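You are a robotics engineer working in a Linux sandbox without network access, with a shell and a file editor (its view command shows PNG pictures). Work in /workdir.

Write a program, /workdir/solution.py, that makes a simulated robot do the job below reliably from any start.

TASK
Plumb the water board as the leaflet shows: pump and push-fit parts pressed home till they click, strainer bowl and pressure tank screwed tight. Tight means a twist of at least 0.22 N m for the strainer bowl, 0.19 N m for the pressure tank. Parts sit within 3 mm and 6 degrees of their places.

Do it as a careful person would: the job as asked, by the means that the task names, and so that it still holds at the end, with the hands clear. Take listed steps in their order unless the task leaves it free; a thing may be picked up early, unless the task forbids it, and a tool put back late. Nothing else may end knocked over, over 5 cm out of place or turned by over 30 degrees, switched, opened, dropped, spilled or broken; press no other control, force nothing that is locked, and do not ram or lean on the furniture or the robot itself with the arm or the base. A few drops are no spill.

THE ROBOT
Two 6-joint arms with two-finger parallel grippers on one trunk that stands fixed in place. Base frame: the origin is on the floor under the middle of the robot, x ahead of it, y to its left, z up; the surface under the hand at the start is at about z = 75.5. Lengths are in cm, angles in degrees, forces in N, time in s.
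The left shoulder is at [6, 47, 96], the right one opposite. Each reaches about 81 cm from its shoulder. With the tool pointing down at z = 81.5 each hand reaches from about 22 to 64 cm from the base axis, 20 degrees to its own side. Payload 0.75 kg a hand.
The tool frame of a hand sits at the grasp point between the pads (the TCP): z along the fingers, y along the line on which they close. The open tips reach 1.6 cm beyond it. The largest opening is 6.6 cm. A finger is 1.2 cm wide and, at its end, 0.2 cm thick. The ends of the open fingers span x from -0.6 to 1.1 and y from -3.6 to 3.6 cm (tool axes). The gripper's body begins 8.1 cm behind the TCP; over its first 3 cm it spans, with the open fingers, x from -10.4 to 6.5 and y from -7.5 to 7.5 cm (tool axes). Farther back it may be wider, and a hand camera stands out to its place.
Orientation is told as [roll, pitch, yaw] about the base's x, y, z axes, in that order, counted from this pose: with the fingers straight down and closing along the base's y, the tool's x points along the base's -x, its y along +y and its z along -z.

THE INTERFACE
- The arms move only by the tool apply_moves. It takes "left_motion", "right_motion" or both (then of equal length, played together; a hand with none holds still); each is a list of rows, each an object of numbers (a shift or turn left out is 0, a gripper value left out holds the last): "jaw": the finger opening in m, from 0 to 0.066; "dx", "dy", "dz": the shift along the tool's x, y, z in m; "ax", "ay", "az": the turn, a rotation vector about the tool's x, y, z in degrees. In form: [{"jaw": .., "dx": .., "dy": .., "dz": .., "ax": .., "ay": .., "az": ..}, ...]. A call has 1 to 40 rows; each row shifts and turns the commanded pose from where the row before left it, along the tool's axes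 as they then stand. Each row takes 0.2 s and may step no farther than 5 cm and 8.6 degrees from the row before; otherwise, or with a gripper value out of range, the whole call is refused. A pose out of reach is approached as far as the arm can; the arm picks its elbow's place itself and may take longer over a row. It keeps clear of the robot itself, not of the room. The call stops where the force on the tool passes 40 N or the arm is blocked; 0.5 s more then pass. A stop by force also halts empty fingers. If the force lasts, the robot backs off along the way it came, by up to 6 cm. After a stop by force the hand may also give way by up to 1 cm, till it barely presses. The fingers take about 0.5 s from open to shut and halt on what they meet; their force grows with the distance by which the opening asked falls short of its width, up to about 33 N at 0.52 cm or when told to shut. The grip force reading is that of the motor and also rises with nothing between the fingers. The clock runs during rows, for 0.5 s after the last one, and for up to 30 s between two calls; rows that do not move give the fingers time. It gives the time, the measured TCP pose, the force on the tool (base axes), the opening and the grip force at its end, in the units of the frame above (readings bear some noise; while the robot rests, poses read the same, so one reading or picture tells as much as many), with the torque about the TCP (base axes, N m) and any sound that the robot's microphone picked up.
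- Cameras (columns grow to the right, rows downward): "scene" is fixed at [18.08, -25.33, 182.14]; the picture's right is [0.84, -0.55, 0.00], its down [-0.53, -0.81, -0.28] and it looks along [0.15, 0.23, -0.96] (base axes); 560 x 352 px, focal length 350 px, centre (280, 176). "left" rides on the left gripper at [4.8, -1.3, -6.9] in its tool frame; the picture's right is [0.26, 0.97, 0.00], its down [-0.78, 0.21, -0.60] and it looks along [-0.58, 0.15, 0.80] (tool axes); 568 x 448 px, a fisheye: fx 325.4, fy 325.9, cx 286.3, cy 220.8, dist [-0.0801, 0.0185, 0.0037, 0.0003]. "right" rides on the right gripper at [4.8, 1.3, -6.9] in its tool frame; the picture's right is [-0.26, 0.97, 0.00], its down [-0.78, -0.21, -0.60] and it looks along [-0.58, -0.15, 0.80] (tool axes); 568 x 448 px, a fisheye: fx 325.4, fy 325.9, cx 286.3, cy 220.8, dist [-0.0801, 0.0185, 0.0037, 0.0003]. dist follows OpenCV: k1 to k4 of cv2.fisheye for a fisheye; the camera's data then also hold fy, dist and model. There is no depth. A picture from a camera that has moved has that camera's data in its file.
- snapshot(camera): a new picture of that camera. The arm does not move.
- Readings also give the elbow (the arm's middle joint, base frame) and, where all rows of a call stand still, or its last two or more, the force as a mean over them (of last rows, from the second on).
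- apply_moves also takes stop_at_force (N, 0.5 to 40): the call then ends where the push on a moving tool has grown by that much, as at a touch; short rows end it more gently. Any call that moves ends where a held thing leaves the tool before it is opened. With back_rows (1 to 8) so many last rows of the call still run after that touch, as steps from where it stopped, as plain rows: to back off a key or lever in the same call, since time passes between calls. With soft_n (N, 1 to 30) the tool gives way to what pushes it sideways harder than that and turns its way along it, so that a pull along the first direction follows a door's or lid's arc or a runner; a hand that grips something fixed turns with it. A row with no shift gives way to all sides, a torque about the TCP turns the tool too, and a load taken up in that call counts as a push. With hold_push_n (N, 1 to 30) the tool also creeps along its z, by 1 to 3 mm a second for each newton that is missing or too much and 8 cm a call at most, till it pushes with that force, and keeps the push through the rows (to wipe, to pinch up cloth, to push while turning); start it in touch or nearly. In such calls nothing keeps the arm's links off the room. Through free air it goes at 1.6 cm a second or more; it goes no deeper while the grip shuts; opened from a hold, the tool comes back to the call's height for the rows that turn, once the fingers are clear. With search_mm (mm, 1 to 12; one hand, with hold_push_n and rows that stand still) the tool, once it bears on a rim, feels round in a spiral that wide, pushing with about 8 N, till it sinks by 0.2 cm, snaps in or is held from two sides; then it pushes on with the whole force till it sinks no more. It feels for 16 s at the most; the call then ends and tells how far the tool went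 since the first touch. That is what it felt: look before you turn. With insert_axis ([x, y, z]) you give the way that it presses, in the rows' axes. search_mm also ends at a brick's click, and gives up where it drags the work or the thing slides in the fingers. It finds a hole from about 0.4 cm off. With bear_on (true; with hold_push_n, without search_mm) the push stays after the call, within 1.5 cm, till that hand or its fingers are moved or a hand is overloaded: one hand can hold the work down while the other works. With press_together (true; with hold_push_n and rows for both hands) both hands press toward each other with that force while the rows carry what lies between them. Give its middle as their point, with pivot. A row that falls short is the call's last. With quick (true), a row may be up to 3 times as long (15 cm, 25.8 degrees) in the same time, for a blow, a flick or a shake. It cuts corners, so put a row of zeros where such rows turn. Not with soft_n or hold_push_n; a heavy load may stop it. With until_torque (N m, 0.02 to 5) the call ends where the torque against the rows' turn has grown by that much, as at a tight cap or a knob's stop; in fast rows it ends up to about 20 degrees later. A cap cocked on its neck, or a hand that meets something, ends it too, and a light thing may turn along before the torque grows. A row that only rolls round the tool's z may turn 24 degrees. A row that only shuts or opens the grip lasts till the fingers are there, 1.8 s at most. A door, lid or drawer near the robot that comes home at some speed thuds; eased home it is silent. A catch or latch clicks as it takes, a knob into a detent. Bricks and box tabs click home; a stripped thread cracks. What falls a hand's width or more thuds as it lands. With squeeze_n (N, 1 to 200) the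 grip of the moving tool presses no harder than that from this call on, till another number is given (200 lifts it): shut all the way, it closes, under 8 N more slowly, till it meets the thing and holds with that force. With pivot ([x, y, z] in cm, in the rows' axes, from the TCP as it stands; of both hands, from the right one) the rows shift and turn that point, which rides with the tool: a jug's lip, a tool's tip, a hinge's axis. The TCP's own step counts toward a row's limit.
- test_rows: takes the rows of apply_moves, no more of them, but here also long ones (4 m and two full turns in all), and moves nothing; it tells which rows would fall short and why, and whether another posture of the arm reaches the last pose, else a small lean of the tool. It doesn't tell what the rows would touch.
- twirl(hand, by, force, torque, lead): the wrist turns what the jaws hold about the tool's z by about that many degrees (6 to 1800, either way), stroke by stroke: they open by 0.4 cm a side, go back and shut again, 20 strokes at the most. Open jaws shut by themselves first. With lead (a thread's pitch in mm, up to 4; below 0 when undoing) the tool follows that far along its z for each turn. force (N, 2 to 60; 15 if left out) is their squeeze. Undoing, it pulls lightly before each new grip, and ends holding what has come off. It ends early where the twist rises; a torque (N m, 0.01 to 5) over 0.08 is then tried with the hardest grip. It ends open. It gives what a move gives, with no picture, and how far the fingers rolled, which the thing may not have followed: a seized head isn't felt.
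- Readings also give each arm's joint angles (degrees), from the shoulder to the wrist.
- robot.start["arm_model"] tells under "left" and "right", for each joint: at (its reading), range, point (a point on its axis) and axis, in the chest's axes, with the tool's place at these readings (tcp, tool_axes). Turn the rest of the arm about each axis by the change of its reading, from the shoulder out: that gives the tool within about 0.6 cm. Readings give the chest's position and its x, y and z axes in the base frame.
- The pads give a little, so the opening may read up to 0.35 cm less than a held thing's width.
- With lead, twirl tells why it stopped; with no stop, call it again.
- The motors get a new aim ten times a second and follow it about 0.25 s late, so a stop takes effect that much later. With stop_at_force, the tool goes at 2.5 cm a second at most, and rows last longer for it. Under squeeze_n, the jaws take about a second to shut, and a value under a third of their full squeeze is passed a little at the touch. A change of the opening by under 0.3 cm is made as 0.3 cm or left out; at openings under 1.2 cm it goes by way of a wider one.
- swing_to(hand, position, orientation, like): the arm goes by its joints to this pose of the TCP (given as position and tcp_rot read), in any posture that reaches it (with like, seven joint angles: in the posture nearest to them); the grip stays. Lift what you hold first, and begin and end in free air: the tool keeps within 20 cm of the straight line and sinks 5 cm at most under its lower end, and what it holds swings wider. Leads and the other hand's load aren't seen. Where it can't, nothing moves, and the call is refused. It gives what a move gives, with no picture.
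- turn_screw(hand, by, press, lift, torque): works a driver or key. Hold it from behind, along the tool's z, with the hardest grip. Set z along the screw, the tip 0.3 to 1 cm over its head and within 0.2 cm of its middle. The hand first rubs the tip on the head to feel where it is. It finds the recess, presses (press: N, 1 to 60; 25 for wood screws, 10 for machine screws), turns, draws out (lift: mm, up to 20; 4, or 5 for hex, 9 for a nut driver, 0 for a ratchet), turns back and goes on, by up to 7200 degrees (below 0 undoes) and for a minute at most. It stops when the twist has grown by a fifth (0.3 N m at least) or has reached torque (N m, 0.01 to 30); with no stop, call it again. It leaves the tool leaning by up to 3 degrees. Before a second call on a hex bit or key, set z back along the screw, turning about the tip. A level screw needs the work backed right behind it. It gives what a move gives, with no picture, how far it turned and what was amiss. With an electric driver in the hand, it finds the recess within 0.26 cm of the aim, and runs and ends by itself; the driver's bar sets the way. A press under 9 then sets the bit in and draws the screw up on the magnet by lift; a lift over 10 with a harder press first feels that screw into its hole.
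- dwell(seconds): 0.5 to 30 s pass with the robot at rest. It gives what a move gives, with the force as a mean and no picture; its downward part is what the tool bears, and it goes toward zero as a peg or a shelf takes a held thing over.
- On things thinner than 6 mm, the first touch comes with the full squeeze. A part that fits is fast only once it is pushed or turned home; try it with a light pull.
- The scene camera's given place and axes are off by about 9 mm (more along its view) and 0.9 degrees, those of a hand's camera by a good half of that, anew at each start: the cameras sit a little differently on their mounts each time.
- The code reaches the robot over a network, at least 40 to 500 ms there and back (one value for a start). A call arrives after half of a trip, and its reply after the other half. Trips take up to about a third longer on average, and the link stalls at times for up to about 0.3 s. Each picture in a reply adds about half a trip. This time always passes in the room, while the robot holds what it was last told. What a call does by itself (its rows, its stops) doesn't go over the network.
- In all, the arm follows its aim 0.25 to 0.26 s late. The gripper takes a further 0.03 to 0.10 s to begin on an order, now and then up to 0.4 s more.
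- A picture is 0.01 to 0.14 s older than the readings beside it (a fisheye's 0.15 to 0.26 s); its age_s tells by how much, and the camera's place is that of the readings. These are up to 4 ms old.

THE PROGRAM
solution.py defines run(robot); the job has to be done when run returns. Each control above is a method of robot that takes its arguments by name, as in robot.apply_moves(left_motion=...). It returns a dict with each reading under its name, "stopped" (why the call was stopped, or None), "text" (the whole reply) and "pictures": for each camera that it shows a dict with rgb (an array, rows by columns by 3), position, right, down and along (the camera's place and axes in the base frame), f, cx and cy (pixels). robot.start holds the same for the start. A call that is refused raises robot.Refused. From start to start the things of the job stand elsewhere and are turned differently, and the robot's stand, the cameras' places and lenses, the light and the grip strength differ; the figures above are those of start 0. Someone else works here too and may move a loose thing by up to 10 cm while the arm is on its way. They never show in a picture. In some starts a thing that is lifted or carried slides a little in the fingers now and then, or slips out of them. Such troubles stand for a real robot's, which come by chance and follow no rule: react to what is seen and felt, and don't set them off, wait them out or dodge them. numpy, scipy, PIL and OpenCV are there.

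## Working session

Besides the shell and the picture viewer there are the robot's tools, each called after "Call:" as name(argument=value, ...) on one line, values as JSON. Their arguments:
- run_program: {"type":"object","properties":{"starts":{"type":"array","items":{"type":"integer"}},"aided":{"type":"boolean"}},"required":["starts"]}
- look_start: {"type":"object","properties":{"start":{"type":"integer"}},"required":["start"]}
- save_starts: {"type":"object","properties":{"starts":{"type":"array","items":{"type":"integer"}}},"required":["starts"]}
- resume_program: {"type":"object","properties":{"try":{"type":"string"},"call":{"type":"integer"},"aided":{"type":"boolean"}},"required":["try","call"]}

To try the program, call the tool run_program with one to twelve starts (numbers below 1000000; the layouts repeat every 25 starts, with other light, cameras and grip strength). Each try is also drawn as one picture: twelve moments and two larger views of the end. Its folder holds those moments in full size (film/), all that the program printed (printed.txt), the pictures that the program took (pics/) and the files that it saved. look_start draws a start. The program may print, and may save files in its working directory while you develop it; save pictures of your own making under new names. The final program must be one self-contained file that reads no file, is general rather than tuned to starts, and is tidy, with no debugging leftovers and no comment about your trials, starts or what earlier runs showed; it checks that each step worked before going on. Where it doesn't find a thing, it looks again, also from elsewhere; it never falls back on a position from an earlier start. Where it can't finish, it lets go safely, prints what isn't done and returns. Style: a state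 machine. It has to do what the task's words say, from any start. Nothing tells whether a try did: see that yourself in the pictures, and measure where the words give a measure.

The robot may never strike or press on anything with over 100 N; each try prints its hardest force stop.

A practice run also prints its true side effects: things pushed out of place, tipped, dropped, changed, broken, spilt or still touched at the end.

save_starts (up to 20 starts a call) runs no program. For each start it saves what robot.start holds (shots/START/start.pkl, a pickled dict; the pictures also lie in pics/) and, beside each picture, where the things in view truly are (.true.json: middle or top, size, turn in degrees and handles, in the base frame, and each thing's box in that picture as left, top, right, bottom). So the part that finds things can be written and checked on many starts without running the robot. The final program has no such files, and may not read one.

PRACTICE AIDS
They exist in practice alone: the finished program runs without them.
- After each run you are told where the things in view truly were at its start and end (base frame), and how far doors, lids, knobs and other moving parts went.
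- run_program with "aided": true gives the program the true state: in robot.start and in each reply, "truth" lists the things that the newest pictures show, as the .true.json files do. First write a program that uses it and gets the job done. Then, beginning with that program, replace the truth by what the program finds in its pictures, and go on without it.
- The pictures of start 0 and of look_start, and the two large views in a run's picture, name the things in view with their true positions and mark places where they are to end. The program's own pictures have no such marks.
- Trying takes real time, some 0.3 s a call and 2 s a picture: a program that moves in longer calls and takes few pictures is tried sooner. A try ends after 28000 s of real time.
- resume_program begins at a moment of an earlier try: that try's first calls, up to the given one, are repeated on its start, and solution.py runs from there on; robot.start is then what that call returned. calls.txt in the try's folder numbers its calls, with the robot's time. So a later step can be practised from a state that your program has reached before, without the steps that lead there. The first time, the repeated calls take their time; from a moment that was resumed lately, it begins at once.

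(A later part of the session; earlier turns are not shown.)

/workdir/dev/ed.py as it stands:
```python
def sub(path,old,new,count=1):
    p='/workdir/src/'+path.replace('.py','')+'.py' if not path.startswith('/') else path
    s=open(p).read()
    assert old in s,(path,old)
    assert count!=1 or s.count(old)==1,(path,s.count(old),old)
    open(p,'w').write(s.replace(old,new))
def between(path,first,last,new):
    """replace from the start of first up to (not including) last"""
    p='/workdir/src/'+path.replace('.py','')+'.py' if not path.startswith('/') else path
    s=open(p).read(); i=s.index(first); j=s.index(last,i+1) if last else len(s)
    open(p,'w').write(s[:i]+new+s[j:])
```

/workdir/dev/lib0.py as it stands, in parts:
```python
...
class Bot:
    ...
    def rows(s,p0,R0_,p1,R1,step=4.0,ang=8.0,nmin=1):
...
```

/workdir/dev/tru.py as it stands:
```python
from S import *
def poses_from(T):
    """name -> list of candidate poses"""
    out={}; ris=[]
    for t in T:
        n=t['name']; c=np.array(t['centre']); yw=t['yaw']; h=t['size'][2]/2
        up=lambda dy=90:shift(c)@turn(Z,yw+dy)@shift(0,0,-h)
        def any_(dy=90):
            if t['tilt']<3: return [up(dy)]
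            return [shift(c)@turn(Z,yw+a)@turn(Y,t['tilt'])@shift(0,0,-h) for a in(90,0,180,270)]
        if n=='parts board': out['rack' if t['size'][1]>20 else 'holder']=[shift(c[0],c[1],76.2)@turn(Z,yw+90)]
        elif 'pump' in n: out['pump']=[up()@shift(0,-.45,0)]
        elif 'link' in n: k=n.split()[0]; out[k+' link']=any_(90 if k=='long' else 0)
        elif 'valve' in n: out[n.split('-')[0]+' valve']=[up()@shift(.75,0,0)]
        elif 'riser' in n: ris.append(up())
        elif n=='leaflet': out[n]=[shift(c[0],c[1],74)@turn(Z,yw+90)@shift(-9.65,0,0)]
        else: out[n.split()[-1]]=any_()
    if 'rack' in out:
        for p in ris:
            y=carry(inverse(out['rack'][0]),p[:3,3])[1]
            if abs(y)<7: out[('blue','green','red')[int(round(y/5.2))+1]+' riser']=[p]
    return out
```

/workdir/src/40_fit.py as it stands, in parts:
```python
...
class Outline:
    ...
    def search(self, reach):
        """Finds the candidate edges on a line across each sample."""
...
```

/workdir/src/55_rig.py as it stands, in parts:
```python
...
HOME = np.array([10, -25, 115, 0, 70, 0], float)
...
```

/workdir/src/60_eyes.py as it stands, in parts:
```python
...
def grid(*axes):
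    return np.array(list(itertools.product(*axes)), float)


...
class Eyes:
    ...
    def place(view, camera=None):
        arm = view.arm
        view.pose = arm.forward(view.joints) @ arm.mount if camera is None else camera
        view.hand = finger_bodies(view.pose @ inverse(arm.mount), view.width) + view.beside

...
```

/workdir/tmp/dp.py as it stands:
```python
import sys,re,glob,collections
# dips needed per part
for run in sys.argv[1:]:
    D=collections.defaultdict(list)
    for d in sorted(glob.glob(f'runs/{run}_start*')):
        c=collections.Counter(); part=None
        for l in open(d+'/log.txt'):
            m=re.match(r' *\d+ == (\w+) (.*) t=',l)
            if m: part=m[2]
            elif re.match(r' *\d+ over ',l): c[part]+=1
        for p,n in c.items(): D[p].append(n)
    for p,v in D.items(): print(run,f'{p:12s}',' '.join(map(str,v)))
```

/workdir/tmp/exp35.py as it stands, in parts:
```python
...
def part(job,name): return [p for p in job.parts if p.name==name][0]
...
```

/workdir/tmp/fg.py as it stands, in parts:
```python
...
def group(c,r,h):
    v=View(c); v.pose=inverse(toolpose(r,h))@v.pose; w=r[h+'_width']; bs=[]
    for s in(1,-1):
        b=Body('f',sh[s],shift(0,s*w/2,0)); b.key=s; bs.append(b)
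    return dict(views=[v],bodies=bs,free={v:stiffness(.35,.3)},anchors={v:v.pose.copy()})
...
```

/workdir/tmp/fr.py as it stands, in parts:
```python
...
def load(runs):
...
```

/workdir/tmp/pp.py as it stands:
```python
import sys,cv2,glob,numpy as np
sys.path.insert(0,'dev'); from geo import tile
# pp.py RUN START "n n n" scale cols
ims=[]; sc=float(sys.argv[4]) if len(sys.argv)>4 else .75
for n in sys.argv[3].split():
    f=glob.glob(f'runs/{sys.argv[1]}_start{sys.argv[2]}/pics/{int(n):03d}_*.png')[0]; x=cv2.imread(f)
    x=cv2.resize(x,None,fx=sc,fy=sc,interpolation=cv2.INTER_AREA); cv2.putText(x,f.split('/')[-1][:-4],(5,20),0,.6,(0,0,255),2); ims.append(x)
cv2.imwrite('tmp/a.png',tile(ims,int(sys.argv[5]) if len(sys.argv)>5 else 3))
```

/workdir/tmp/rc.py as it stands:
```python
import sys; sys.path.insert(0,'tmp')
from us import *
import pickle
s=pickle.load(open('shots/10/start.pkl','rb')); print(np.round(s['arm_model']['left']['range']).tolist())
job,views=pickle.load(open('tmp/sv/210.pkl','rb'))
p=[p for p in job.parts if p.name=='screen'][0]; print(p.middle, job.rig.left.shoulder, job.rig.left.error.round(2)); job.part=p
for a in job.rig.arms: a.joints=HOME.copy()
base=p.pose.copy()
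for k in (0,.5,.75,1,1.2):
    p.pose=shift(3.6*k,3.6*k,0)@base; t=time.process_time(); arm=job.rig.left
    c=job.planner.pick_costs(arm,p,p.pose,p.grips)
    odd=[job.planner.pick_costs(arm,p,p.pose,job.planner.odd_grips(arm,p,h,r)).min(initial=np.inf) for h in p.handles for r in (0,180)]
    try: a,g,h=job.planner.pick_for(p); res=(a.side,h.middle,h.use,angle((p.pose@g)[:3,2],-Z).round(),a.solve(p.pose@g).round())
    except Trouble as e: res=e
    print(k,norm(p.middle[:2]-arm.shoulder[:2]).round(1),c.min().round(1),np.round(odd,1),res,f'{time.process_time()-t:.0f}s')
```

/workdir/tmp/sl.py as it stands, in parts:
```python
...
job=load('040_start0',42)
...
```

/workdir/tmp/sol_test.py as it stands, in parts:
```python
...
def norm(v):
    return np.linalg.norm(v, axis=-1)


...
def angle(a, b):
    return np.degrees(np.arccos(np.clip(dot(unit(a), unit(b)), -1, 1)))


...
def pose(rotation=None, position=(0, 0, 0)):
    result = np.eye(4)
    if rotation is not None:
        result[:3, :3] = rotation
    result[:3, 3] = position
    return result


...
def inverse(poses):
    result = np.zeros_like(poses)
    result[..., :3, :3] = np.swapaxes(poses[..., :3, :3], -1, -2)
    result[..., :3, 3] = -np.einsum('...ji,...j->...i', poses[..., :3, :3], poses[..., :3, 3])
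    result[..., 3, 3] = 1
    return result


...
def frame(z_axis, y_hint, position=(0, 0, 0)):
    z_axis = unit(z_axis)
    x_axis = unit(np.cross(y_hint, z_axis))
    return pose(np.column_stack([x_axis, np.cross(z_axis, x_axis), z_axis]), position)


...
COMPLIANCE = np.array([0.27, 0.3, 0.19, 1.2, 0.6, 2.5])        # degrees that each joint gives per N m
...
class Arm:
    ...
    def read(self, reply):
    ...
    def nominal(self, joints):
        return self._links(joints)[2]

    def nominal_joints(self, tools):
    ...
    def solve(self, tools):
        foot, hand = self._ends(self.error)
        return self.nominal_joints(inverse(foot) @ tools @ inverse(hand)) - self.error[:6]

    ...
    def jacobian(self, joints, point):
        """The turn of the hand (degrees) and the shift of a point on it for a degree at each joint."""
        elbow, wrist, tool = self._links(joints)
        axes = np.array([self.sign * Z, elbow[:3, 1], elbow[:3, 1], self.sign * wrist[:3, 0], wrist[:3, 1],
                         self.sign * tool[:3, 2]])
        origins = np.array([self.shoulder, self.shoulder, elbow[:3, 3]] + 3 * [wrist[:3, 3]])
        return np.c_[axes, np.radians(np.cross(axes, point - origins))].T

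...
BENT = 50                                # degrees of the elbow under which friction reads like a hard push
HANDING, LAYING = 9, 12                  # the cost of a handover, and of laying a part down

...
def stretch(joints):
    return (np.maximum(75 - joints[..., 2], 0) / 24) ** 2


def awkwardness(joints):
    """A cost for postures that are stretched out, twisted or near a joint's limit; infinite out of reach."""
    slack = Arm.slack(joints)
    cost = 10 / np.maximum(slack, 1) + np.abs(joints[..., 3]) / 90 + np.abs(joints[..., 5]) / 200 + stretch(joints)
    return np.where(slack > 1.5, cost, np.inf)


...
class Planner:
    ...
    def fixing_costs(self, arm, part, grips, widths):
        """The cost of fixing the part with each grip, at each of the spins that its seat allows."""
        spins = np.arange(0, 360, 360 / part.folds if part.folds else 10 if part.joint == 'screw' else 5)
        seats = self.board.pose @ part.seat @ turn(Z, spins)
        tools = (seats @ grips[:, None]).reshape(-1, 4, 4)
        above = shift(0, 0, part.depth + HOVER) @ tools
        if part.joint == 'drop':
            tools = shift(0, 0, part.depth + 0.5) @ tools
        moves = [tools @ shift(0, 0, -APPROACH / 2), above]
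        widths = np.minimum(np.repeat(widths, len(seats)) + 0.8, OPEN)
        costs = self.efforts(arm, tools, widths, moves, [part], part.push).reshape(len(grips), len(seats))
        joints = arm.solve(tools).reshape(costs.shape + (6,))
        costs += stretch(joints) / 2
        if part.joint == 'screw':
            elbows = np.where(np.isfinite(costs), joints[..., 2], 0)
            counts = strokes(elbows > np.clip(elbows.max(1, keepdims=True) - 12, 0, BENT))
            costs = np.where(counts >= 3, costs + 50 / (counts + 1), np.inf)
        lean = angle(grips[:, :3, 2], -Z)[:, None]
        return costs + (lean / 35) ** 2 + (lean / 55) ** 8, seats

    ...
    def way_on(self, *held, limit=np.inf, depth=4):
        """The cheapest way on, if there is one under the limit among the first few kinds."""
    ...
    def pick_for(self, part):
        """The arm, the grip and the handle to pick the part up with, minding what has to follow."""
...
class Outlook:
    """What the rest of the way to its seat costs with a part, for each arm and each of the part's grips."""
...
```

View /workdir/tmp/a.png

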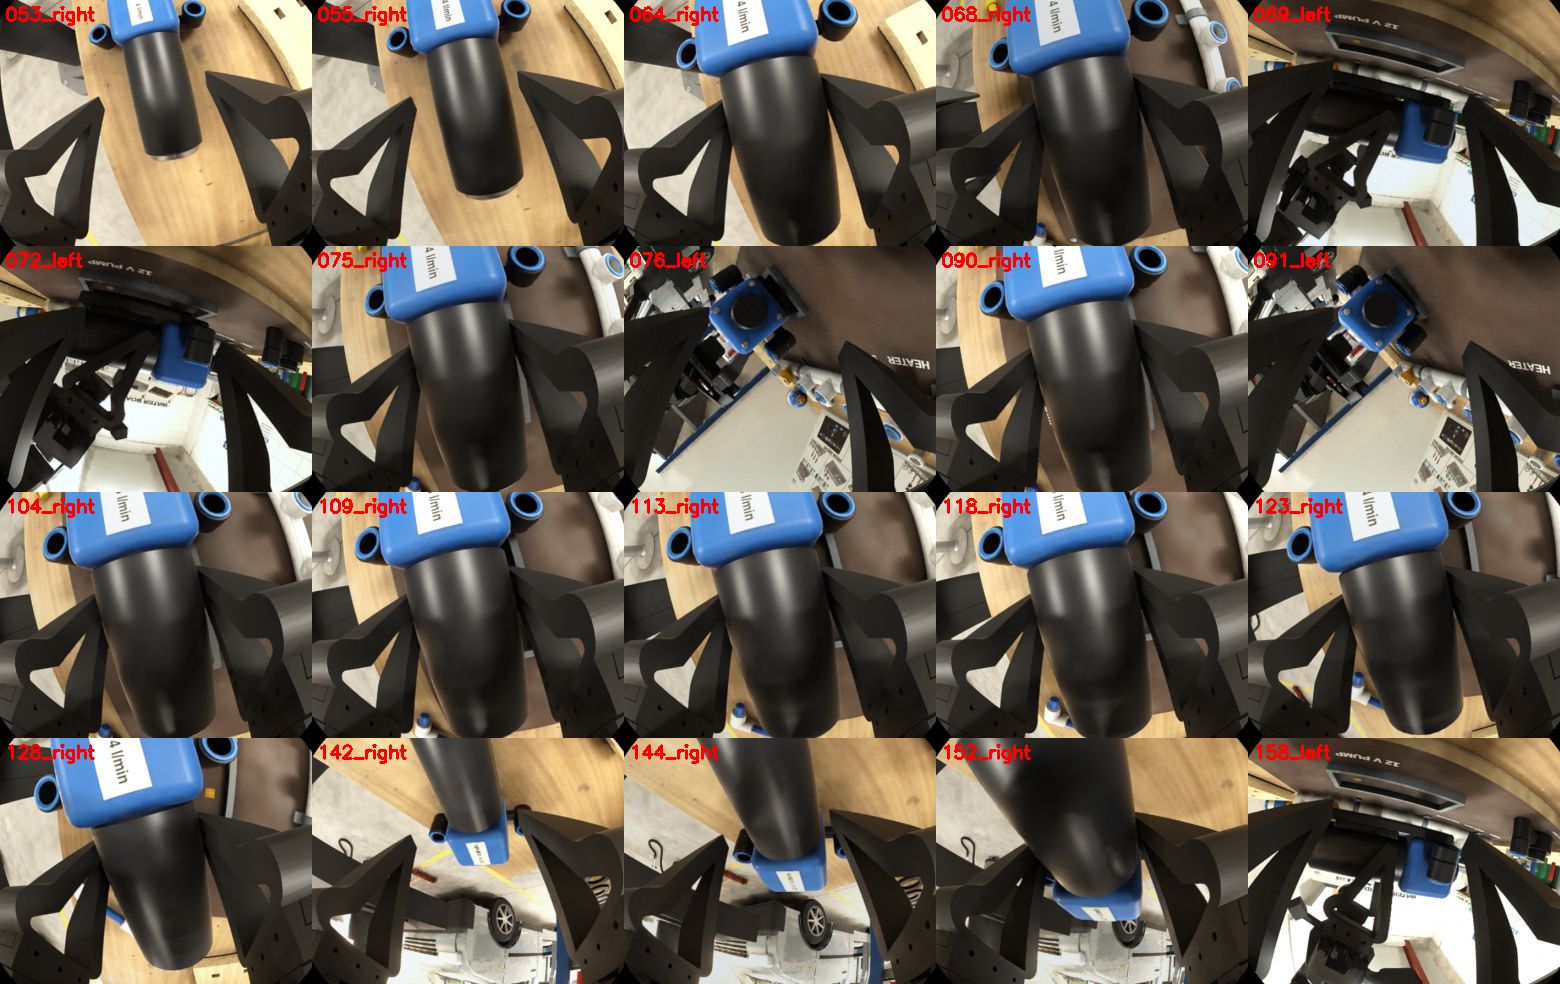

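```bash
cd /workdir; sed -n 28,62p src/30_parts.py; grep -l "pump.*force on the tool\|force on the tool.*pump" runs/0[45]*/printed.txt; for f in runs/04[37]_* runs/051_*; do [ -f $f/log.txt ] && awk -v f=$f '/== choose pump/{n++} /== pick ring/{exit} /TROUBLE|halted/{print f, substr($0,1,110)}' $f/log.txt; done | head -20
```

```text
            upright(x, y, top - 0.3, top, 0.96, collet, rims=(0, 1), trust=2),
            upright(x, y, top - 0.1, top + 0.01, 0.6, min(colour, BORE), rims=(0, 1), trust=2)]


def board_shape():
    x, (cx, cy), (sx, sy) = MANIFOLD_X, CRADLE, STRAINER
    solids = [box((-12.5, 12.5), (-20.5, 20.5), (-1.5, 0), PLY_EDGE, BROWN, trust=0.3),
              Rod((x, -19.3, 1.3), (x, 18.8, 1.3), 1.1, WHITE, trust=0.5),
              hexagon(x, PORTS['tank'], 3.0, 4.08, 1.44, (150, 90, 15), (250, 200, 90)),
              hexagon(x, PORTS['tank'], 3.8, 4.09, 0.89, (90, 50, 10)),
              upright(x, PORTS['tank'], 1.3, 3.0, 1.15, (120, 75, 15), rims=(0, 0), trust=0.5),
              upright(sx, sy, 0, 2.22, 2.7, BLACK, (48, 45, 40)),
              upright(sx, sy, 2.22, 3.48, 1.92, BLACK, (52, 49, 44), rims=(0, 1)),
              upright(sx, sy, 3.4, 3.49, 1.38, (28, 26, 24), rims=(0, 1)),
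              Rod((sx, sy, 1.3), (*OUTLET, 1.3), 0.75, BLACK, rims=(0, 0), trust=0.3),
              Rod((sx, sy, 1.3), (sx, sy + 4.4, 1.3), 0.8, BLACK, trust=0)]
    solids += socket(*OUTLET, 0, PORT_TOP, BLACK)
    for name, y in PORTS.items():
        if name != 'tank':
            solids += socket(x, y, 1.3, PORT_TOP, WHITE)
    for y in (14.4, 3.8, -7.8):
        solids += [Rod((x, y - 0.5, 1.3), (x, y + 0.5, 1.3), 1.17, (115, 112, 105)),
                   box((x - 2, x + 2), (y - 0.5, y + 0.5), (0, 0.25), DARK_GREY, trust=0)]
    for k in (-1, 1):
        solids += [box((cx + k * 2.41, cx + k * 3.01), (cy - 6.62, cy + 6.62), (0, 0.8), DARK_GREY, GREY),
                   box((cx - 3.01, cx + 3.01), (cy + k * 6.02, cy + k * 6.62), (0, 0.8), DARK_GREY, GREY),
                   patch(cx + k, -7.5, 0.02, 0.41, 0.41, (210, 140, 30))]
        solids += [upright(k * 11.3, y, 0, 0.1, 0.4, (200, 195, 185), rims=(0, 1)) for y in (-19.3, 19.3)]
    return Shape(solids, 0.4)


def stand_shape(half_x, half_y, holes, extras=()):
    """A parts board with its square holes."""
    plate = box((-half_x, half_x), (-half_y, half_y), (TABLE - RACK_TOP, 0), (190, 155, 90), PALE_WOOD, trust=0.5)
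    return Shape([plate, *extras] + [patch(x, y, 0, half, half, HOLE) for x, y, half in holes], 0.4)
runs/043_start208/printed.txt
runs/052_start417/printed.txt
runs/052_start422/printed.txt
runs/047_start213   79 halted 
runs/051_start302   44 TROUBLE the pump is not in its place 
runs/051_start323   69 TROUBLE the right arm stopped in row 2 (right hand): the force on the tool passed its limit at 40 N (the 
```

```bash
cd /workdir; cat > tmp/jq.py <<'E'
"""jq.py RUN START n n.. : joints at pics, and the worst friction force"""
import sys; sys.path.insert(0,'tmp')
from us import *
import json
run,s=sys.argv[1],int(sys.argv[2]); job,views=pickle.load(open('tmp/sv/17.pkl','rb'))
for n in sys.argv[3:]:
    f=glob.glob(f'runs/{run}_start{s}/pics/{int(n):03d}_*.json')[0]; j=json.load(open(f)); side=f.split('_')[-1][:-5]; arm=getattr(job.rig,side)
    P=frame(j['along'],j['down'],j['position']); q=arm.nominal_joints(P@inverse(arm.stated_mount)); arm.joints=q; arm.load=job.parts[0]; arm.grip=np.eye(4)
    tool=arm.nominal(q); J=arm.jacobian(q,tool[:3,3]); J=np.r_[J[:3],np.degrees(J[3:])/100]; M=np.linalg.inv(J.T)[3:]; tau=arm.play/COMPLIANCE
    signs=grid(*6*[(-1,1)]); F=norm((signs*tau)@M.T)
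    print(n,side,tool[:3,3].round(1),q.round(),'lean',angle(tool[:3,2],-Z).round(),'F',F.max().round(),np.median(F).round())
E
python3 tmp/jq.py 052 417 68 75 90 104 109 113 118 123 128 157 165 179; for s in 208 ; do ls runs/043_start$s/pics | grep png | sort -n | sed -n '24,40p' | tr '\n' ' '| sed 's/.png//g; s/_right/r/g; s/_left/l/g'; done; echo; ls runs/052_start422/pics | grep png | sort -n | sed -n '24,45p' | tr '\n' ' '| sed 's/.png//g; s/_right/r/g; s/_left/l/g'; echo;  ls runs/051_start323/pics | grep png | sort -n | sed -n '24,45p' | tr '\n' ' '| sed 's/.png//g; s/_right/r/g; s/_left/l/g'
```

```text
68 right [48.8 -3.7 83.2] [ 38.  49.  63.  30.  54. 113.] lean 30.0 F 36.0 23.0
75 right [48.4 -3.9 80.7] [ 38.  51.  64.  30.  52. 112.] lean 29.0 F 35.0 23.0
90 right [48.6 -3.9 79.5] [ 38.  52.  63.  31.  51. 112.] lean 29.0 F 35.0 23.0
104 right [48.6 -4.  80. ] [ 38.  52.  62.  29.  53. 116.] lean 28.0 F 36.0 24.0
109 right [47.9 -4.6 80.5] [ 38.  52.  61.  27.  58. 119.] lean 26.0 F 37.0 24.0
113 right [47.5 -5.  81.1] [ 38.  52.  59.  25.  61. 121.] lean 24.0 F 37.0 24.0
118 right [47.1 -5.5 81. ] [ 38.  51.  59.  23.  63. 122.] lean 22.0 F 37.0 24.0
123 right [46.7 -7.2 81.6] [ 38.  51.  57.  21.  69. 118.] lean 20.0 F 38.0 24.0
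128 right [ 46.4 -10.6  82.9] [ 36.  49.  59.  17.  75. 105.] lean 17.0 F 36.0 23.0
157 right [48.7 -2.8 83.6] [ 43.  48.  61.  11.  52. -54.] lean 22.0 F 37.0 24.0
165 right [48.5 -3.  81.7] [ 44.  47.  67.   9.  43. -54.] lean 24.0 F 33.0 22.0
179 left [37.9 -4.1 83. ] [ 74.  54.  67. -70.  63.  67.] lean 60.0 F 32.0 22.0
053r 055r 064r 068r 069l 072l 075r 076l 087r 088l 092l 095r 096l 114l 118r 119l 121r 
054r 056r 067r 071r 072l 077l 080r 081l 095r 096l 108r 112r 113l 116l 118r 119l 130r 131l 140l 142l 150l 154l 
054r 056r 065r 069r 070l 073l 076r 077l 091l 094r 095l 097r 098l 108l 110l 120l 125l 126r 128l 129r 131l 132r 
```

```bash
cd /workdir; grep -l crack runs/0[345]*/log.txt | head -3; cat runs/051_*/log.txt | grep -o "s=[a-z]*" | sort | uniq -c; ls runs/052_start416/pics | grep png | sort -n | awk -F_ '$1>480 && $1<830' | tr '\n' ' '| sed 's/.png//g; s/_right/r/g; s/_left/l/g'
```

```text
   4776 s=
    223 s=array
    132 s=snap
502l 504l 511l 513l 516r 518r 529r 533r 534l 536r 537l 554r 557l 559l 561l 563l 566l 568l 570l 581l 583l 585l 587l 589l 592l 594l 605l 607l 609l 611l 613l 615l 617l 626l 628l 630r 632r 642r 646r 647l 649r 650l 662l 664r 665l 682l 684r 685l 698l 700r 701l 713l 715r 716l 729l 731r 732l 743l 745r 746l 757l 759r 760l 777l 779r 780l 793r 796r 797l 800r 801l 813l 815r 816l 
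```

```bash
cd /workdir; python3 tmp/pp.py 052 416 "554 557 568 570 581 583 592 594 605 607 615 617 626 628 630 632 642 646 647 662 664 665 682 684 685 698 700 701 777 779" 0.5 6
```

```text
(no output)
```

View /workdir/tmp/a.png

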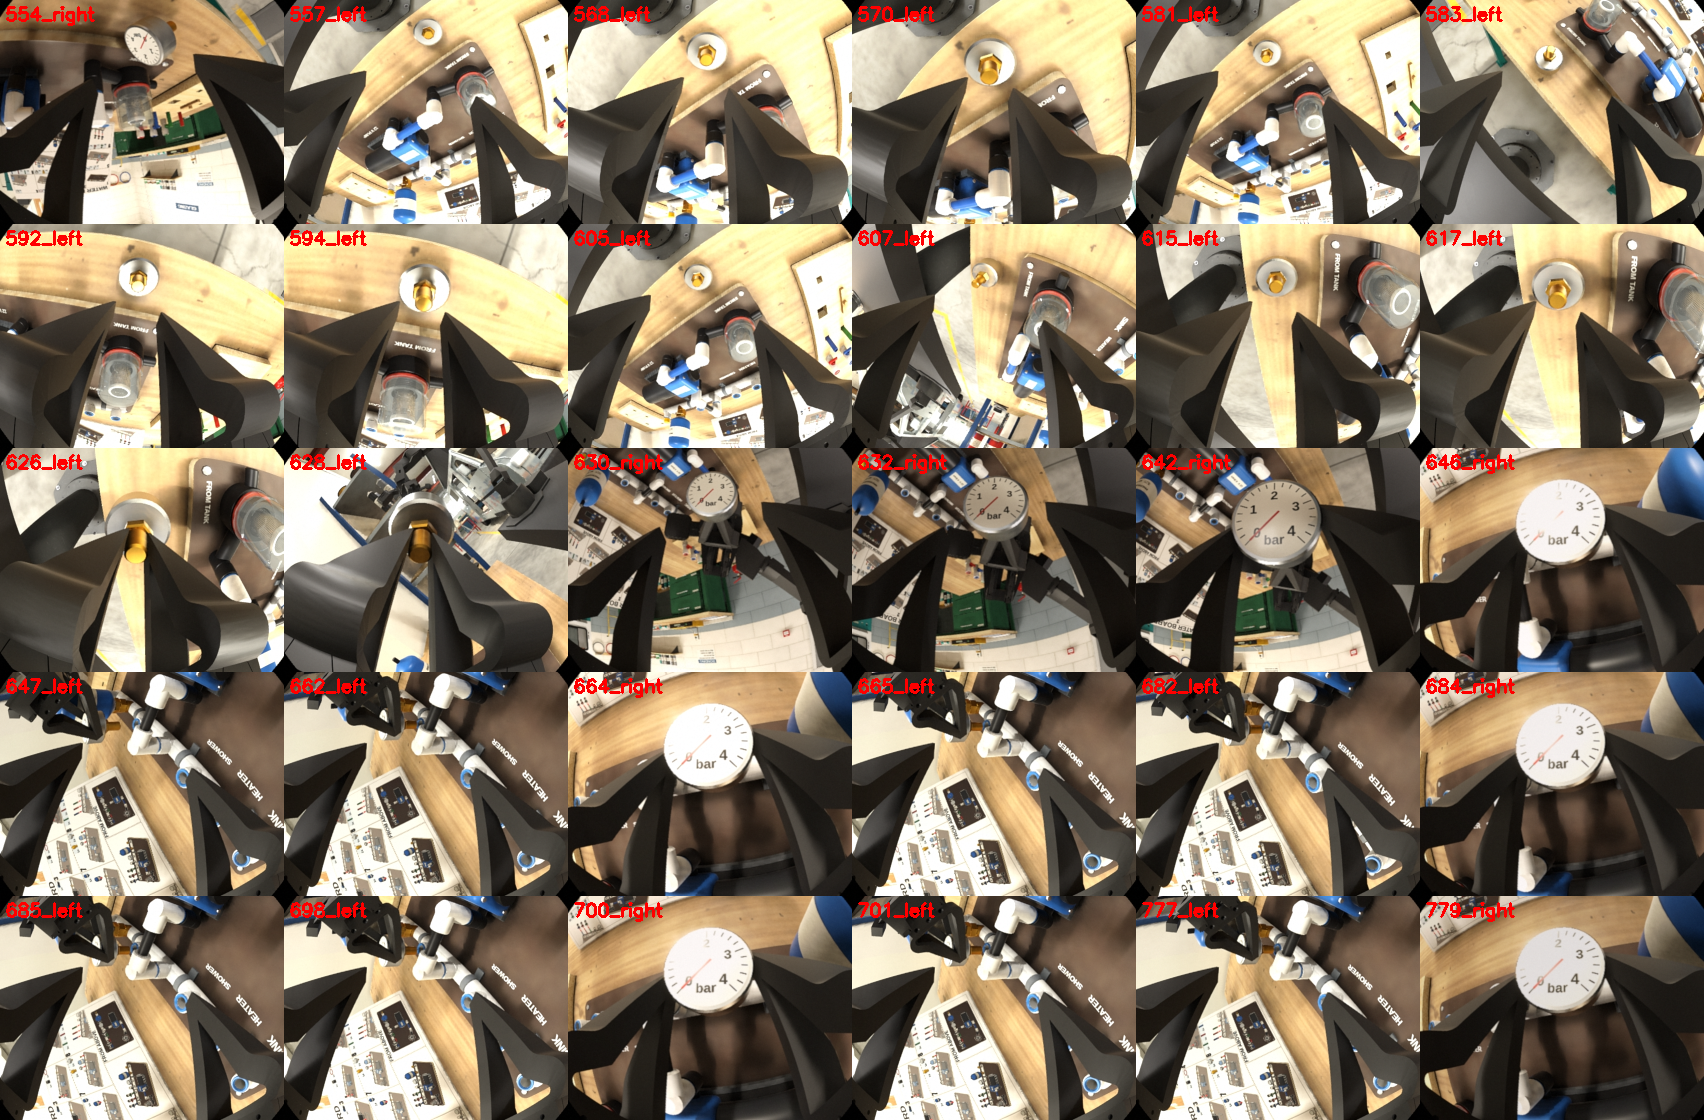

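```bash
cd /workdir; python3 tmp/dp.py 051 | cut -c1-200; python3 tmp/dp.py 047 | cut -c1-200; for f in runs/047_* runs/051_*; do awk -v f=$f '/== pick ring/{exit} /^ *[0-9]+ over 1/{print f, $0}' $f/log.txt | cut -c6-200 | sed 's/array//g' | cut -c1-20 > /dev/null; done; python3 - <<'E'
import glob,re
for f in sorted(glob.glob('runs/04[7]_*/log.txt')+glob.glob('runs/051_*/log.txt')):
    t=open(f).read().split('== pick ring')[0]
    F=[max(sum(float(x)**2 for x in re.findall(r'-?\d+\.?\d*',m))**.5 for m in re.findall(r'F=(?:array\()?\[([^\]]*)\]',l)) for l in t.splitlines() if re.search(r'F=(?:array\()?\[',l) and re.search(r' (over|touch|dipped)',l)]
    print(f[5:17],round(max(F)) if F else None,end='; ')
E
```

```text
051 pump         1 1 1 1 2 1 1 1 1 1 1 1
051 screen       1 1 1 1 1 1 1 1 3 1 10 1
051 bowl         1 1 1 1 1 1 1 1 1 1 1 1
051 short link   1 1 1 1 1 1 1 2 1 1 1 1
051 long link    1 3 1 1 1 1 1 1 1 1 1 1
051 tank         1 1 2 3 1 2 1 1 1 1 1 1
051 stop         1 1 1 2 1 1 1 1 1 1 1 1
051 gauge        1 1 1 2 1 1 1 1 1 1 1 2
051 green riser  1 1 1 1 1 1 1 1 1 1 1 1
051 red riser    1 1 1 1 1 1 1 1 1 1 1 1
051 blue riser   1 1 1 1 1 1 1 1 1 1 1 1
051 green valve  2 1 1 1 1 1 1 1 1 1 1 1
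051 red valve    1 1 1 1 1 1 2 1 1 2 1 1
051 blue valve   1 1 1 1 1 1 1 1 1 1 1 1
047 pump         1 1 1 1 1 1 1 1 1 1 1 1
047 screen       2 1 1 1 1 1 1 1 1 1 1 1
047 bowl         1 1 1 1 1 1 1 1 1 1 1 1
047 short link   1 1 2 1 1 1 1 1 1 1 1 1
047 long link    1 18 1 2 1 1 1 1 2 12 1 1
047 tank         1 1 1 2 1 1 1 1 2 1 1
047 stop         1 2 1 1 1 1 1 1 1 1 1
047 gauge        1 1 1 1 1 1 1 2 1 1 1 3
047 green riser  1 1 1 1 1 1 1 1 1 1 1 1
047 red riser    1 1 1 1 1 1 1 1 1 1 1 1
047 blue riser   1 1 1 2 1 1 1 1 1 1 1 1
047 green valve  1 1 1 1 1 1 1 1 1 2 1 2
047 red valve    1 1 1 1 1 1 1 1 1 1 1 1
047 blue valve   1 1 1 1 1 1 1 1 1 1 1 1
047_start210 16; 047_start212 23; 047_start213 34; 047_start214 21; 047_start215 5; 047_start216 23; 047_start217 18; 047_start218 10; 047_start219 19; 047_start220 15; 047_start222 10; 047_start224 15; 051_start300 26; 051_start301 10; 051_start302 16; 051_start303 11; 051_start304 31; 051_start305 6; 051_start306 20; 051_start307 10; 051_start308 9; 051_start309 20; 051_start321 10; 051_start323 23; 
```

```bash
cd /workdir; cat > tmp/pg.py <<'E'
import sys; sys.path.insert(0,'tmp')
from us import *
name=sys.argv[1]
for s in map(int,sys.argv[2:]):
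    job,views=pickle.load(open(f'tmp/sv/{s}.pkl','rb')); p=[p for p in job.parts if p.name==name][0]; job.part=p
    for a in job.rig.arms: a.joints=HOME.copy()
    a,g,h=job.planner.pick_for(p); w=job.planner.way_on(a,g,h,Outlook(job.planner,p))
    q0=a.solve(p.pose@g); q=a.solve(w.place@g) if w.kind=='fix' else None
    print(s,a.side[0],w.kind,'pick elbow',q0[2].round(),'lean',angle(g[:3,2],-Z).round(),None if q is None else q.round().astype(int).tolist(),flush=True)
E
python3 tmp/pg.py pump 0 1 2 3 4 5 8 11 13 17 22 123 > tmp/o1.txt 2>&1 &
sleep 3; cp -r src tmp/src_bak_052; python3 - <<'E'
import sys; sys.path.insert(0,'dev')
from ed import *
sub('65_plan','costs += stretch(joints) / 2','costs += stretch(joints) * (0.5 + part.weight ** 2 / 4)')
E
python3 tmp/pg.py pump 0 1 2 3 4 5 8 11 13 17 22 123 > tmp/o2.txt 2>&1; wait; paste -d'|' tmp/o1.txt tmp/o2.txt
```

```text
0 r fix pick elbow 134.0 lean 0.0 [54, 50, 63, 0, 66, -34]|0 r fix pick elbow 134.0 lean 10.0 [52, 44, 74, 8, 53, -40]
1 r fix pick elbow 125.0 lean 22.0 [42, 50, 66, 13, 45, 120]|1 r fix pick elbow 123.0 lean 31.0 [40, 48, 73, 31, 37, 102]
2 r fix pick elbow 125.0 lean 14.0 [43, 46, 71, 0, 48, -47]|2 r fix pick elbow 125.0 lean 14.0 [43, 46, 71, 0, 48, -47]
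3 r fix pick elbow 134.0 lean 0.0 [39, 37, 88, -3, 54, -50]|3 r fix pick elbow 134.0 lean 0.0 [39, 37, 88, -3, 54, -50]
4 r fix pick elbow 124.0 lean 20.0 [45, 49, 68, 14, 53, -54]|4 r fix pick elbow 124.0 lean 20.0 [45, 48, 69, 15, 52, 125]
5 r fix pick elbow 133.0 lean 0.0 [39, 37, 87, -3, 55, -52]|5 r fix pick elbow 133.0 lean 0.0 [39, 37, 87, -3, 55, -52]
8 r fix pick elbow 119.0 lean 14.0 [49, 45, 72, 1, 47, -40]|8 r fix pick elbow 119.0 lean 14.0 [49, 45, 72, 1, 47, -40]
11 r fix pick elbow 99.0 lean 22.0 [42, 49, 68, 14, 43, 125]|11 r fix pick elbow 95.0 lean 31.0 [39, 47, 75, 32, 35, 107]
13 r fix pick elbow 113.0 lean 22.0 [51, 50, 66, 6, 42, 129]|13 r fix pick elbow 112.0 lean 31.0 [49, 47, 75, 23, 31, 112]
17 r fix pick elbow 123.0 lean 30.0 [37, 52, 65, 32, 50, 109]|17 r fix pick elbow 129.0 lean 31.0 [39, 47, 74, 30, 36, 106]
22 r fix pick elbow 131.0 lean 22.0 [49, 50, 64, 11, 46, -45]|22 r fix pick elbow 126.0 lean 28.0 [52, 47, 72, -2, 35, -36]
123 r fix pick elbow 105.0 lean 22.0 [43, 50, 66, 11, 45, 124]|123 r fix pick elbow 101.0 lean 31.0 [40, 48, 73, 29, 37, 106]
```

```bash
cd /workdir; python3 - <<'E'
import sys; sys.path.insert(0,'dev')
from ed import *
sub('65_plan','costs += stretch(joints) * (0.5 + part.weight ** 2 / 4)','costs += stretch(joints) * (8 if part.weight > HEAVY else 0.5)')
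sub('65_plan','''HANDING, LAYING = 9, 12 ''','''HEAVY = 4                                # N of load from which that happens sooner
HANDING, LAYING = 9, 12 ''')
sub('65_plan','''    return np.where(slack > 1.5, cost, np.inf)''','''    return np.where(slack > 1.5, cost, np.where(slack > 0.5, cost + 40 - 10 * slack, np.inf))''')
E
sed -i 's/for k in (0,.5,.75,1,1.2)/for k in (.75,.9,1,1.1,1.2)/' tmp/rc.py; python3 tmp/rc.py | tail -5; grep -h "gripped\|turned\|F[0-9]" runs/0[45]*/log.txt | grep -o "q=[^ ]*\( *[-0-9.]*\)*" | head -3; python3 - <<'E'
import glob,re
Q=[]
for f in glob.glob('/workdir/runs/0[345]*/log.txt'):
    for l in open(f):
        if ' gripped ' in l and 'q=' in l:
            q=[float(x) for x in re.findall(r'-?\d+\.?\d*',l.split('q=')[1])][:6]; Q.append((q[1],q[2],q[4],f[14:26]))
print(sorted(Q)[-8:])
E
```

```text
0.75 74.6 inf [10.4 14.5  inf  inf  inf  inf] ('left', (0, 0, 3.2), 0, np.float64(52.0), array([ 8., 69., 42.,  4., 17., -3.])) 4s
0.9 75.1 inf [13.3 18.3  inf  inf  inf  inf] ('left', (0, 0, 3.2), 0, np.float64(55.0), array([  6.,  70.,  41.,  33.,  16., -36.])) 4s
1 75.4 inf [46.6  inf  inf  inf  inf  inf] ('left', (0, 0, 3.2), 0, np.float64(69.0), array([  11.,   70.,   49., -115.,   15.,  121.])) 3s
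1.1 75.7 inf [inf inf inf inf inf inf] no grip on the screen is in reach 2s
1.2 76.0 inf [inf inf inf inf inf inf] no grip on the screen is in reach 2s
q=[12.77 10.52 141.02 -0.41 27.11 -92.20
q=[26.99 23.23 117.18 -1.10 38.88 38.80
q=[32.61 37.87 89.09 -1.90 51.81 -56.10
[(67.89, 44.99, 24.49, '041_start18/'), (68.38, 45.25, 37.47, '042_start107'), (68.65, 44.9, 35.67, '040_start7/l'), (69.02, 43.96, 24.18, '041_start21/'), (69.22, 37.27, 45.46, '040_start5/l'), (69.31, 36.2, 32.2, '051_start305'), (69.4, 33.18, 54.78, '040_start11/'), (70.04, 37.78, 51.66, '042_start111')]
```

```bash
cd /workdir; cat dev/exp_full.py; cat dev/wrap.py; cat dev/S.py; tail -3 runs/052_start410/calls.txt; git -C /workdir status 2>/dev/null | head -1
```

```text
from wrap import *
import wrap as W, traceback
class J(Job):
    def step(self,state):
        try: nxt=Job.step(self,state)
        except Exception as e:
            trace('CRASH',traceback.format_exc()[-500:].replace('\n',' | ')); self.trouble=Trouble('crash'); self.part.setbacks+=3
            if state==self.finish or self.board.pose is None: return None
            nxt=self.recover if self.part.setbacks<=S.PATIENCE else self.finish
        if nxt==self.finish and not all(p.fitted for p in self.parts) and self.board.pose is not None:
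            part=self.part; trace('SKIP',part.name,truth_of(self,part.name.split()[-1]))
            try: self.finish()
            except Exception: trace('CRASH',traceback.format_exc()[-500:].replace('\n',' | '))
            if any(a.load for a in self.rig.arms): return None
            part.fitted=True
            if part.pose is None or part.middle[2]>88: part.pose=shift(0,200,0)
            for p in self.parts:
                if part.name=='pump' and 'link' in p.name or p.name==part.name.replace('riser','valve'): p.fitted=True; p.pose=p.pose if p.pose is not None else shift(0,200,0)
            return self.choose
        return nxt
S.print=lambda *a:None
def run(robot):
    job,state=begin(robot,J); state=getattr(job,state)
    while state:
        W.enter(job,state); state=job.step(state)
"""dev wrapper: logging, pictures, checkpoints"""
import S
from S import *
from tru import poses_from
class Rec:
    def __init__(s,robot,n=0):
        s._r=robot; s.start=robot.start; s.Refused=robot.Refused; s.n=n; s.last=robot.start; s.truth=None; s.f=open('moves.txt','w'); s.g=open('aims.txt','w')
    def __getattr__(s,name):
        def f(**kw):
            r=getattr(s._r,name)(**kw); s.n+=1
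            if name!='snapshot': s.last=r
            if r.get('truth'): s.truth=r['truth']
            if name=='apply_moves' and JOB[0] is not None:
                h='left' if 'left_motion' in kw else 'right'; a=getattr(JOB[0].rig,h)
                s.g.write(json.dumps([s.n,h,len(kw[h+'_motion']),a.aim.round(3).tolist(),r[h+'_joint angles'],r[h+'_position'],a.load.name if a.load else '',a.aim_known,sys._getframe(2).f_code.co_name,sys._getframe(3).f_code.co_name,sys._getframe(4).f_code.co_name,bool(r['stopped'])])+'\n'); s.g.flush()
            if name=='apply_moves':
                h='left' if 'left_motion' in kw else 'right'
                s.f.write(f"{s.n} {h} {len(kw.get(h+'_motion',[]))} t{r['time']} {r[h+'_position']} F{r[h+'_contact_force']} T{r[h+'_ft_torque']} w{r[h+'_width']} g{r[h+'_gripper_force']} {r['stopped']} "+str({k:v for k,v in r.items() if not k.startswith(('left_','right_','chest')) and k not in('text','time','pictures','stopped','truth')})+'\n'); s.f.flush()
            return r
        return f
LOG=[None]; JOB=[None]; NP=[0]
def fmt(v):
    if isinstance(v,(float,np.floating)): return f'{v:.2f}'
    if isinstance(v,np.ndarray): return '['+' '.join(f'{x:.2f}' for x in v.ravel())+']'
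    return str(v)
def trace(*words,**k):
    job=JOB[0]; fit=k.pop('fit',None)
    if fit is not None:
        sh,c=fit.support(); k=dict(share=sh,n=int(c),**k); NP[0]+=1; k['pic']=NP[0]
        if words[0]=='spot' and job.rig.robot.truth: k['err']=versus(job,fit.things[0])
        vs=list(dict.fromkeys(o.view for o in fit.outlines))
        if vs: os.makedirs('fits',exist_ok=True); cv2.imwrite(f'fits/{NP[0]:03d}.jpg',tile([draw(v,fit.outlines,1.5,text=f'{NP[0]} {v.arm.side} {words[0]} {fit.support(view=v)[0]:.2f}') for v in vs],len(vs))[...,::-1].copy())
    LOG[0].write(f'{job.rig.robot.n:4d} '+' '.join(map(fmt,words))+' '+' '.join(f'{a}={fmt(b)}' for a,b in k.items())+'\n'); LOG[0].flush()
S.trace=trace
def dump(job,state):
    r=job.rig.robot; job.rig.robot=None
    keep=[(p,p.__dict__.pop('grips',None)) for p in job.parts]
    os.makedirs('ck',exist_ok=True); pickle.dump((job,state),open(f'ck/{r.n}.pkl','wb'))
    job.rig.robot=r
    for p,g in keep:
        if g is not None: p.grips=g
def refresh(job,parts):
    old={p.name:p for p in job.parts}; job.parts=[old[q.name] for q in parts]
    for p,q in zip(job.parts,parts):
        for a,v in q.__dict__.items():
            if a not in('pose','fitted','leans','entered','setbacks','turned','bar') or not hasattr(p,a): setattr(p,a,v)
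    job.__dict__.setdefault('beside',np.zeros(2)); job.__dict__.setdefault('rounds',2); job.__dict__.setdefault('last_seen',None)
    for a in job.rig.arms: a.__dict__.setdefault('tried',[])
    for p in job.parts:
        if 'threaded' in p.__dict__: p.entered=p.__dict__.pop('threaded')
    for b in job.rig.bodies: b.shape.__dict__.setdefault('clear',False)
    job.stands=tuple(b for b in job.rig.bodies if b.name in('rack','holder'))
def begin(robot,cls,ck=None):
    LOG[0]=open('log.txt','w')
    if ck is None: job=cls(Rec(robot)); state='survey'
    else:
        run,n=ck; job,state=pickle.load(open(f'/workdir/runs/{run}/ck/{n}.pkl','rb')); job.__class__=cls; job.rig.robot=Rec(robot,n)
        refresh(job,make_parts())
        job.board.shape=board_shape(); job.__dict__.setdefault('trouble',None)
    JOB[0]=job
    return job,state
def snap(job):
    for p in job.parts:
        if p.pose is None or p.leans: continue
        low=carry(p.pose,p.shape.edges(p.shape.middle+1000*Y)[0])[:,2].min()
        levels=np.array([74,76.2,77.0,74.5,74.4,75.2] if abs(p.pose[2,2])>.9 and ('link' in p.name or 'riser' in p.name or p.name in('ring','tank')) else [74,76.2])
        if p.name=='ring': levels=np.array([77.0])
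        p.pose=shift(0,0,levels[np.abs(levels-low).argmin()]-low)@p.pose
def start_no(): return int(os.getcwd().split('start')[-1])
def quick(robot,cls):
    """skips the survey if an earlier run of this start has one"""
    import glob
    for f in sorted(glob.glob(f'/workdir/runs/*_start{start_no()}/ck/42.pkl'))[::-1]:
        run=f.split('/')[3]
        if int(run[:3])<33 or not os.path.exists(f) or os.path.samefile(f'/workdir/runs/{run}','.'): continue
        job,state=begin(robot,cls,(run,42)); job.rig.robot.n=0
        for arm in job.rig.arms:
            arm.read(robot.start); arm.aim,arm.aim_known=arm.joints+arm.lag(arm.joints),False
        job.rig.robot.n=1000; snap(job); job.rig.bodies[1].shape=wall_shape()
        return job,'choose'
    return begin(robot,cls)
def enter(job,state):
    dump(job,state.__name__); trace('==',state.__name__,job.part and job.part.name,t=float(job.rig.robot.last['time']),cpu=time.process_time(),real=time.strftime('%H:%M:%S'))
def truth_of(job,name):
    return [(t['centre'],t['tilt'],t['yaw']) for t in job.rig.robot.truth or [] if name in t['name']]
def versus(job,part):
    out=[]
    for t in job.rig.robot.truth or []:
        if part.name.split()[-1] in t['name']:
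            c=carry(part.pose,{'pump':(0,.45,0)}.get(part.name,(-.75*('valve' in part.name),0,0))+t['size'][2]/2*Z)
            out.append((norm(c-t['centre']),fmt(c-t['centre'])+f" tilt {angle(part.pose[:3,2],Z):.1f}/{t['tilt']}"))
    return min(out)[1] if out else '-'
import os; os.environ['OPENBLAS_NUM_THREADS']='1'
import glob as _g
for _f in sorted(_g.glob('/workdir/src/*.py')): exec(compile(open(_f).read(),_f,'exec'))
import pickle,json,time,sys
from geo import save,tile,start,truth,calls
np.set_printoptions(precision=2,suppress=True,linewidth=200)
def draw(view,outlines,s=1,crop=None,flip=True,text=None):
    im=cv2.resize(view.rgb,None,fx=s,fy=s,interpolation=cv2.INTER_CUBIC)
    for o in outlines:
        if o.view is not view: continue
        f=getattr(o,'found',np.ones(len(o)))
        for p,k in zip(view.project(o.points()),f):
            cv2.circle(im,tuple(int(v) for v in ((p+.5)*s-.5)*16),16 if s>1.5 else 8,(0,255,0) if k>.5 else (255,0,255),-1,cv2.LINE_AA,4)
    if crop is not None:
        c,r=crop; c=np.clip(c,r,view.size-r); im=im[int((c[1]-r)*s):int((c[1]+r)*s),int((c[0]-r)*s):int((c[0]+r)*s)]
    if flip and view.dist is not None: im=im[::-1,::-1].copy()
    if text is not None: cv2.putText(im,str(text),(4,18),0,.55,(255,255,0),2)
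    return im
def render(view,bodies,step=1):
    u,v=np.meshgrid(np.arange(0,view.size[0],step),np.arange(0,view.size[1],step))
    d,c,t,i=cast(bodies+view.hand,view.position,view.rays(np.stack([u,v],-1).reshape(-1,2).astype(float)))
    return c.reshape(u.shape+(3,)).astype(np.uint8)
254 532.7 s apply_moves
255 533.0 s snapshot
256 541.5 s apply_moves
```

```bash
cd /workdir; python3 - <<'E'
import sys; sys.path.insert(0,'dev')
from ed import *
sub('65_plan','''    return np.where(slack > 1.5, cost, np.where(slack > 0.5, cost + 40 - 10 * slack, np.inf))''','''    return np.where(slack > 1.5, cost, np.inf)''')
import glob,re,numpy as np
runs=sorted(glob.glob('runs/04[0127]_*/log.txt')+glob.glob('runs/051_*/log.txt')); n=0; rows=[]
for f in runs:
    L=open(f).read().splitlines(); at=None; part=None
    if not any('== pick blue valve' in l or 'SKIP' in l for l in L): continue
    n+=1
    for i,l in enumerate(L):
        if ' == pick ' in l: part=l.split('== pick ')[1].split(' t=')[0]
        if ' take ' in l: at=np.array([float(x) for x in re.search(r'at=\[([^\]]*)\]',l).group(1).split()])
        if 'is not in its place' in l and 'TROUBLE' in l:
            for m in L[i:i+12]:
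                if ' located ' in m:
                    to=np.array([float(x) for x in re.search(r'\[([^\]]*)\]',m).group(1).split()]); d=np.linalg.norm(to-at)
                    r=lambda p:min(np.hypot(p[0]-6,p[1]-k) for k in (47,-47))
                    if d>1.5: rows.append(f'{f[5:17]} {part} d={d:.1f} r {r(at):.0f}->{r(to):.0f}')
                    break
print(n,len(rows)); print('\n'.join(rows))
E
```

```text
60 20
040_start0/l pump d=8.5 r 29->26
040_start1/l stop d=7.2 r 66->70
040_start2/l bowl d=28.9 r 30->40
040_start3/l stop d=7.5 r 47->52
040_start5/l bowl d=60.8 r 28->60
040_start5/l bowl d=33.7 r 60->35
040_start9/l bowl d=24.9 r 71->67
040_start9/l bowl d=37.8 r 67->75
041_start13/ gauge d=8.8 r 37->45
041_start15/ stop d=6.7 r 70->69
041_start15/ stop d=1.6 r 54->54
041_start17/ pump d=7.8 r 36->36
041_start22/ gauge d=7.4 r 35->42
042_start102 screen d=5.4 r 39->42
042_start105 gauge d=9.3 r 63->59
042_start111 screen d=3.7 r 40->42
047_start218 stop d=9.5 r 72->76
051_start302 pump d=6.6 r 35->38
051_start306 bowl d=3.8 r 31->32
051_start321 gauge d=9.6 r 74->74
```

```bash
cd /workdir; grep -h CRASH runs/04*/log.txt runs/05*/log.txt | cut -c1-60,380-600 | sort | uniq -c | head -5; diff -r tmp/src_bak_052 src; python3 dev/build.py && cp solution.py tmp/solution_053.py && python3 -c "import solution"
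```

```text
diff -r tmp/src_bak_052/65_plan.py src/65_plan.py
11a12
> HEAVY = 4                                # N of load from which that happens sooner
129c130
<         costs += stretch(joints) / 2
---
>         costs += stretch(joints) * (8 if part.weight > HEAVY else 0.5)
unused edges {'eye'}
never used: []
2761 lines; longest 120
```

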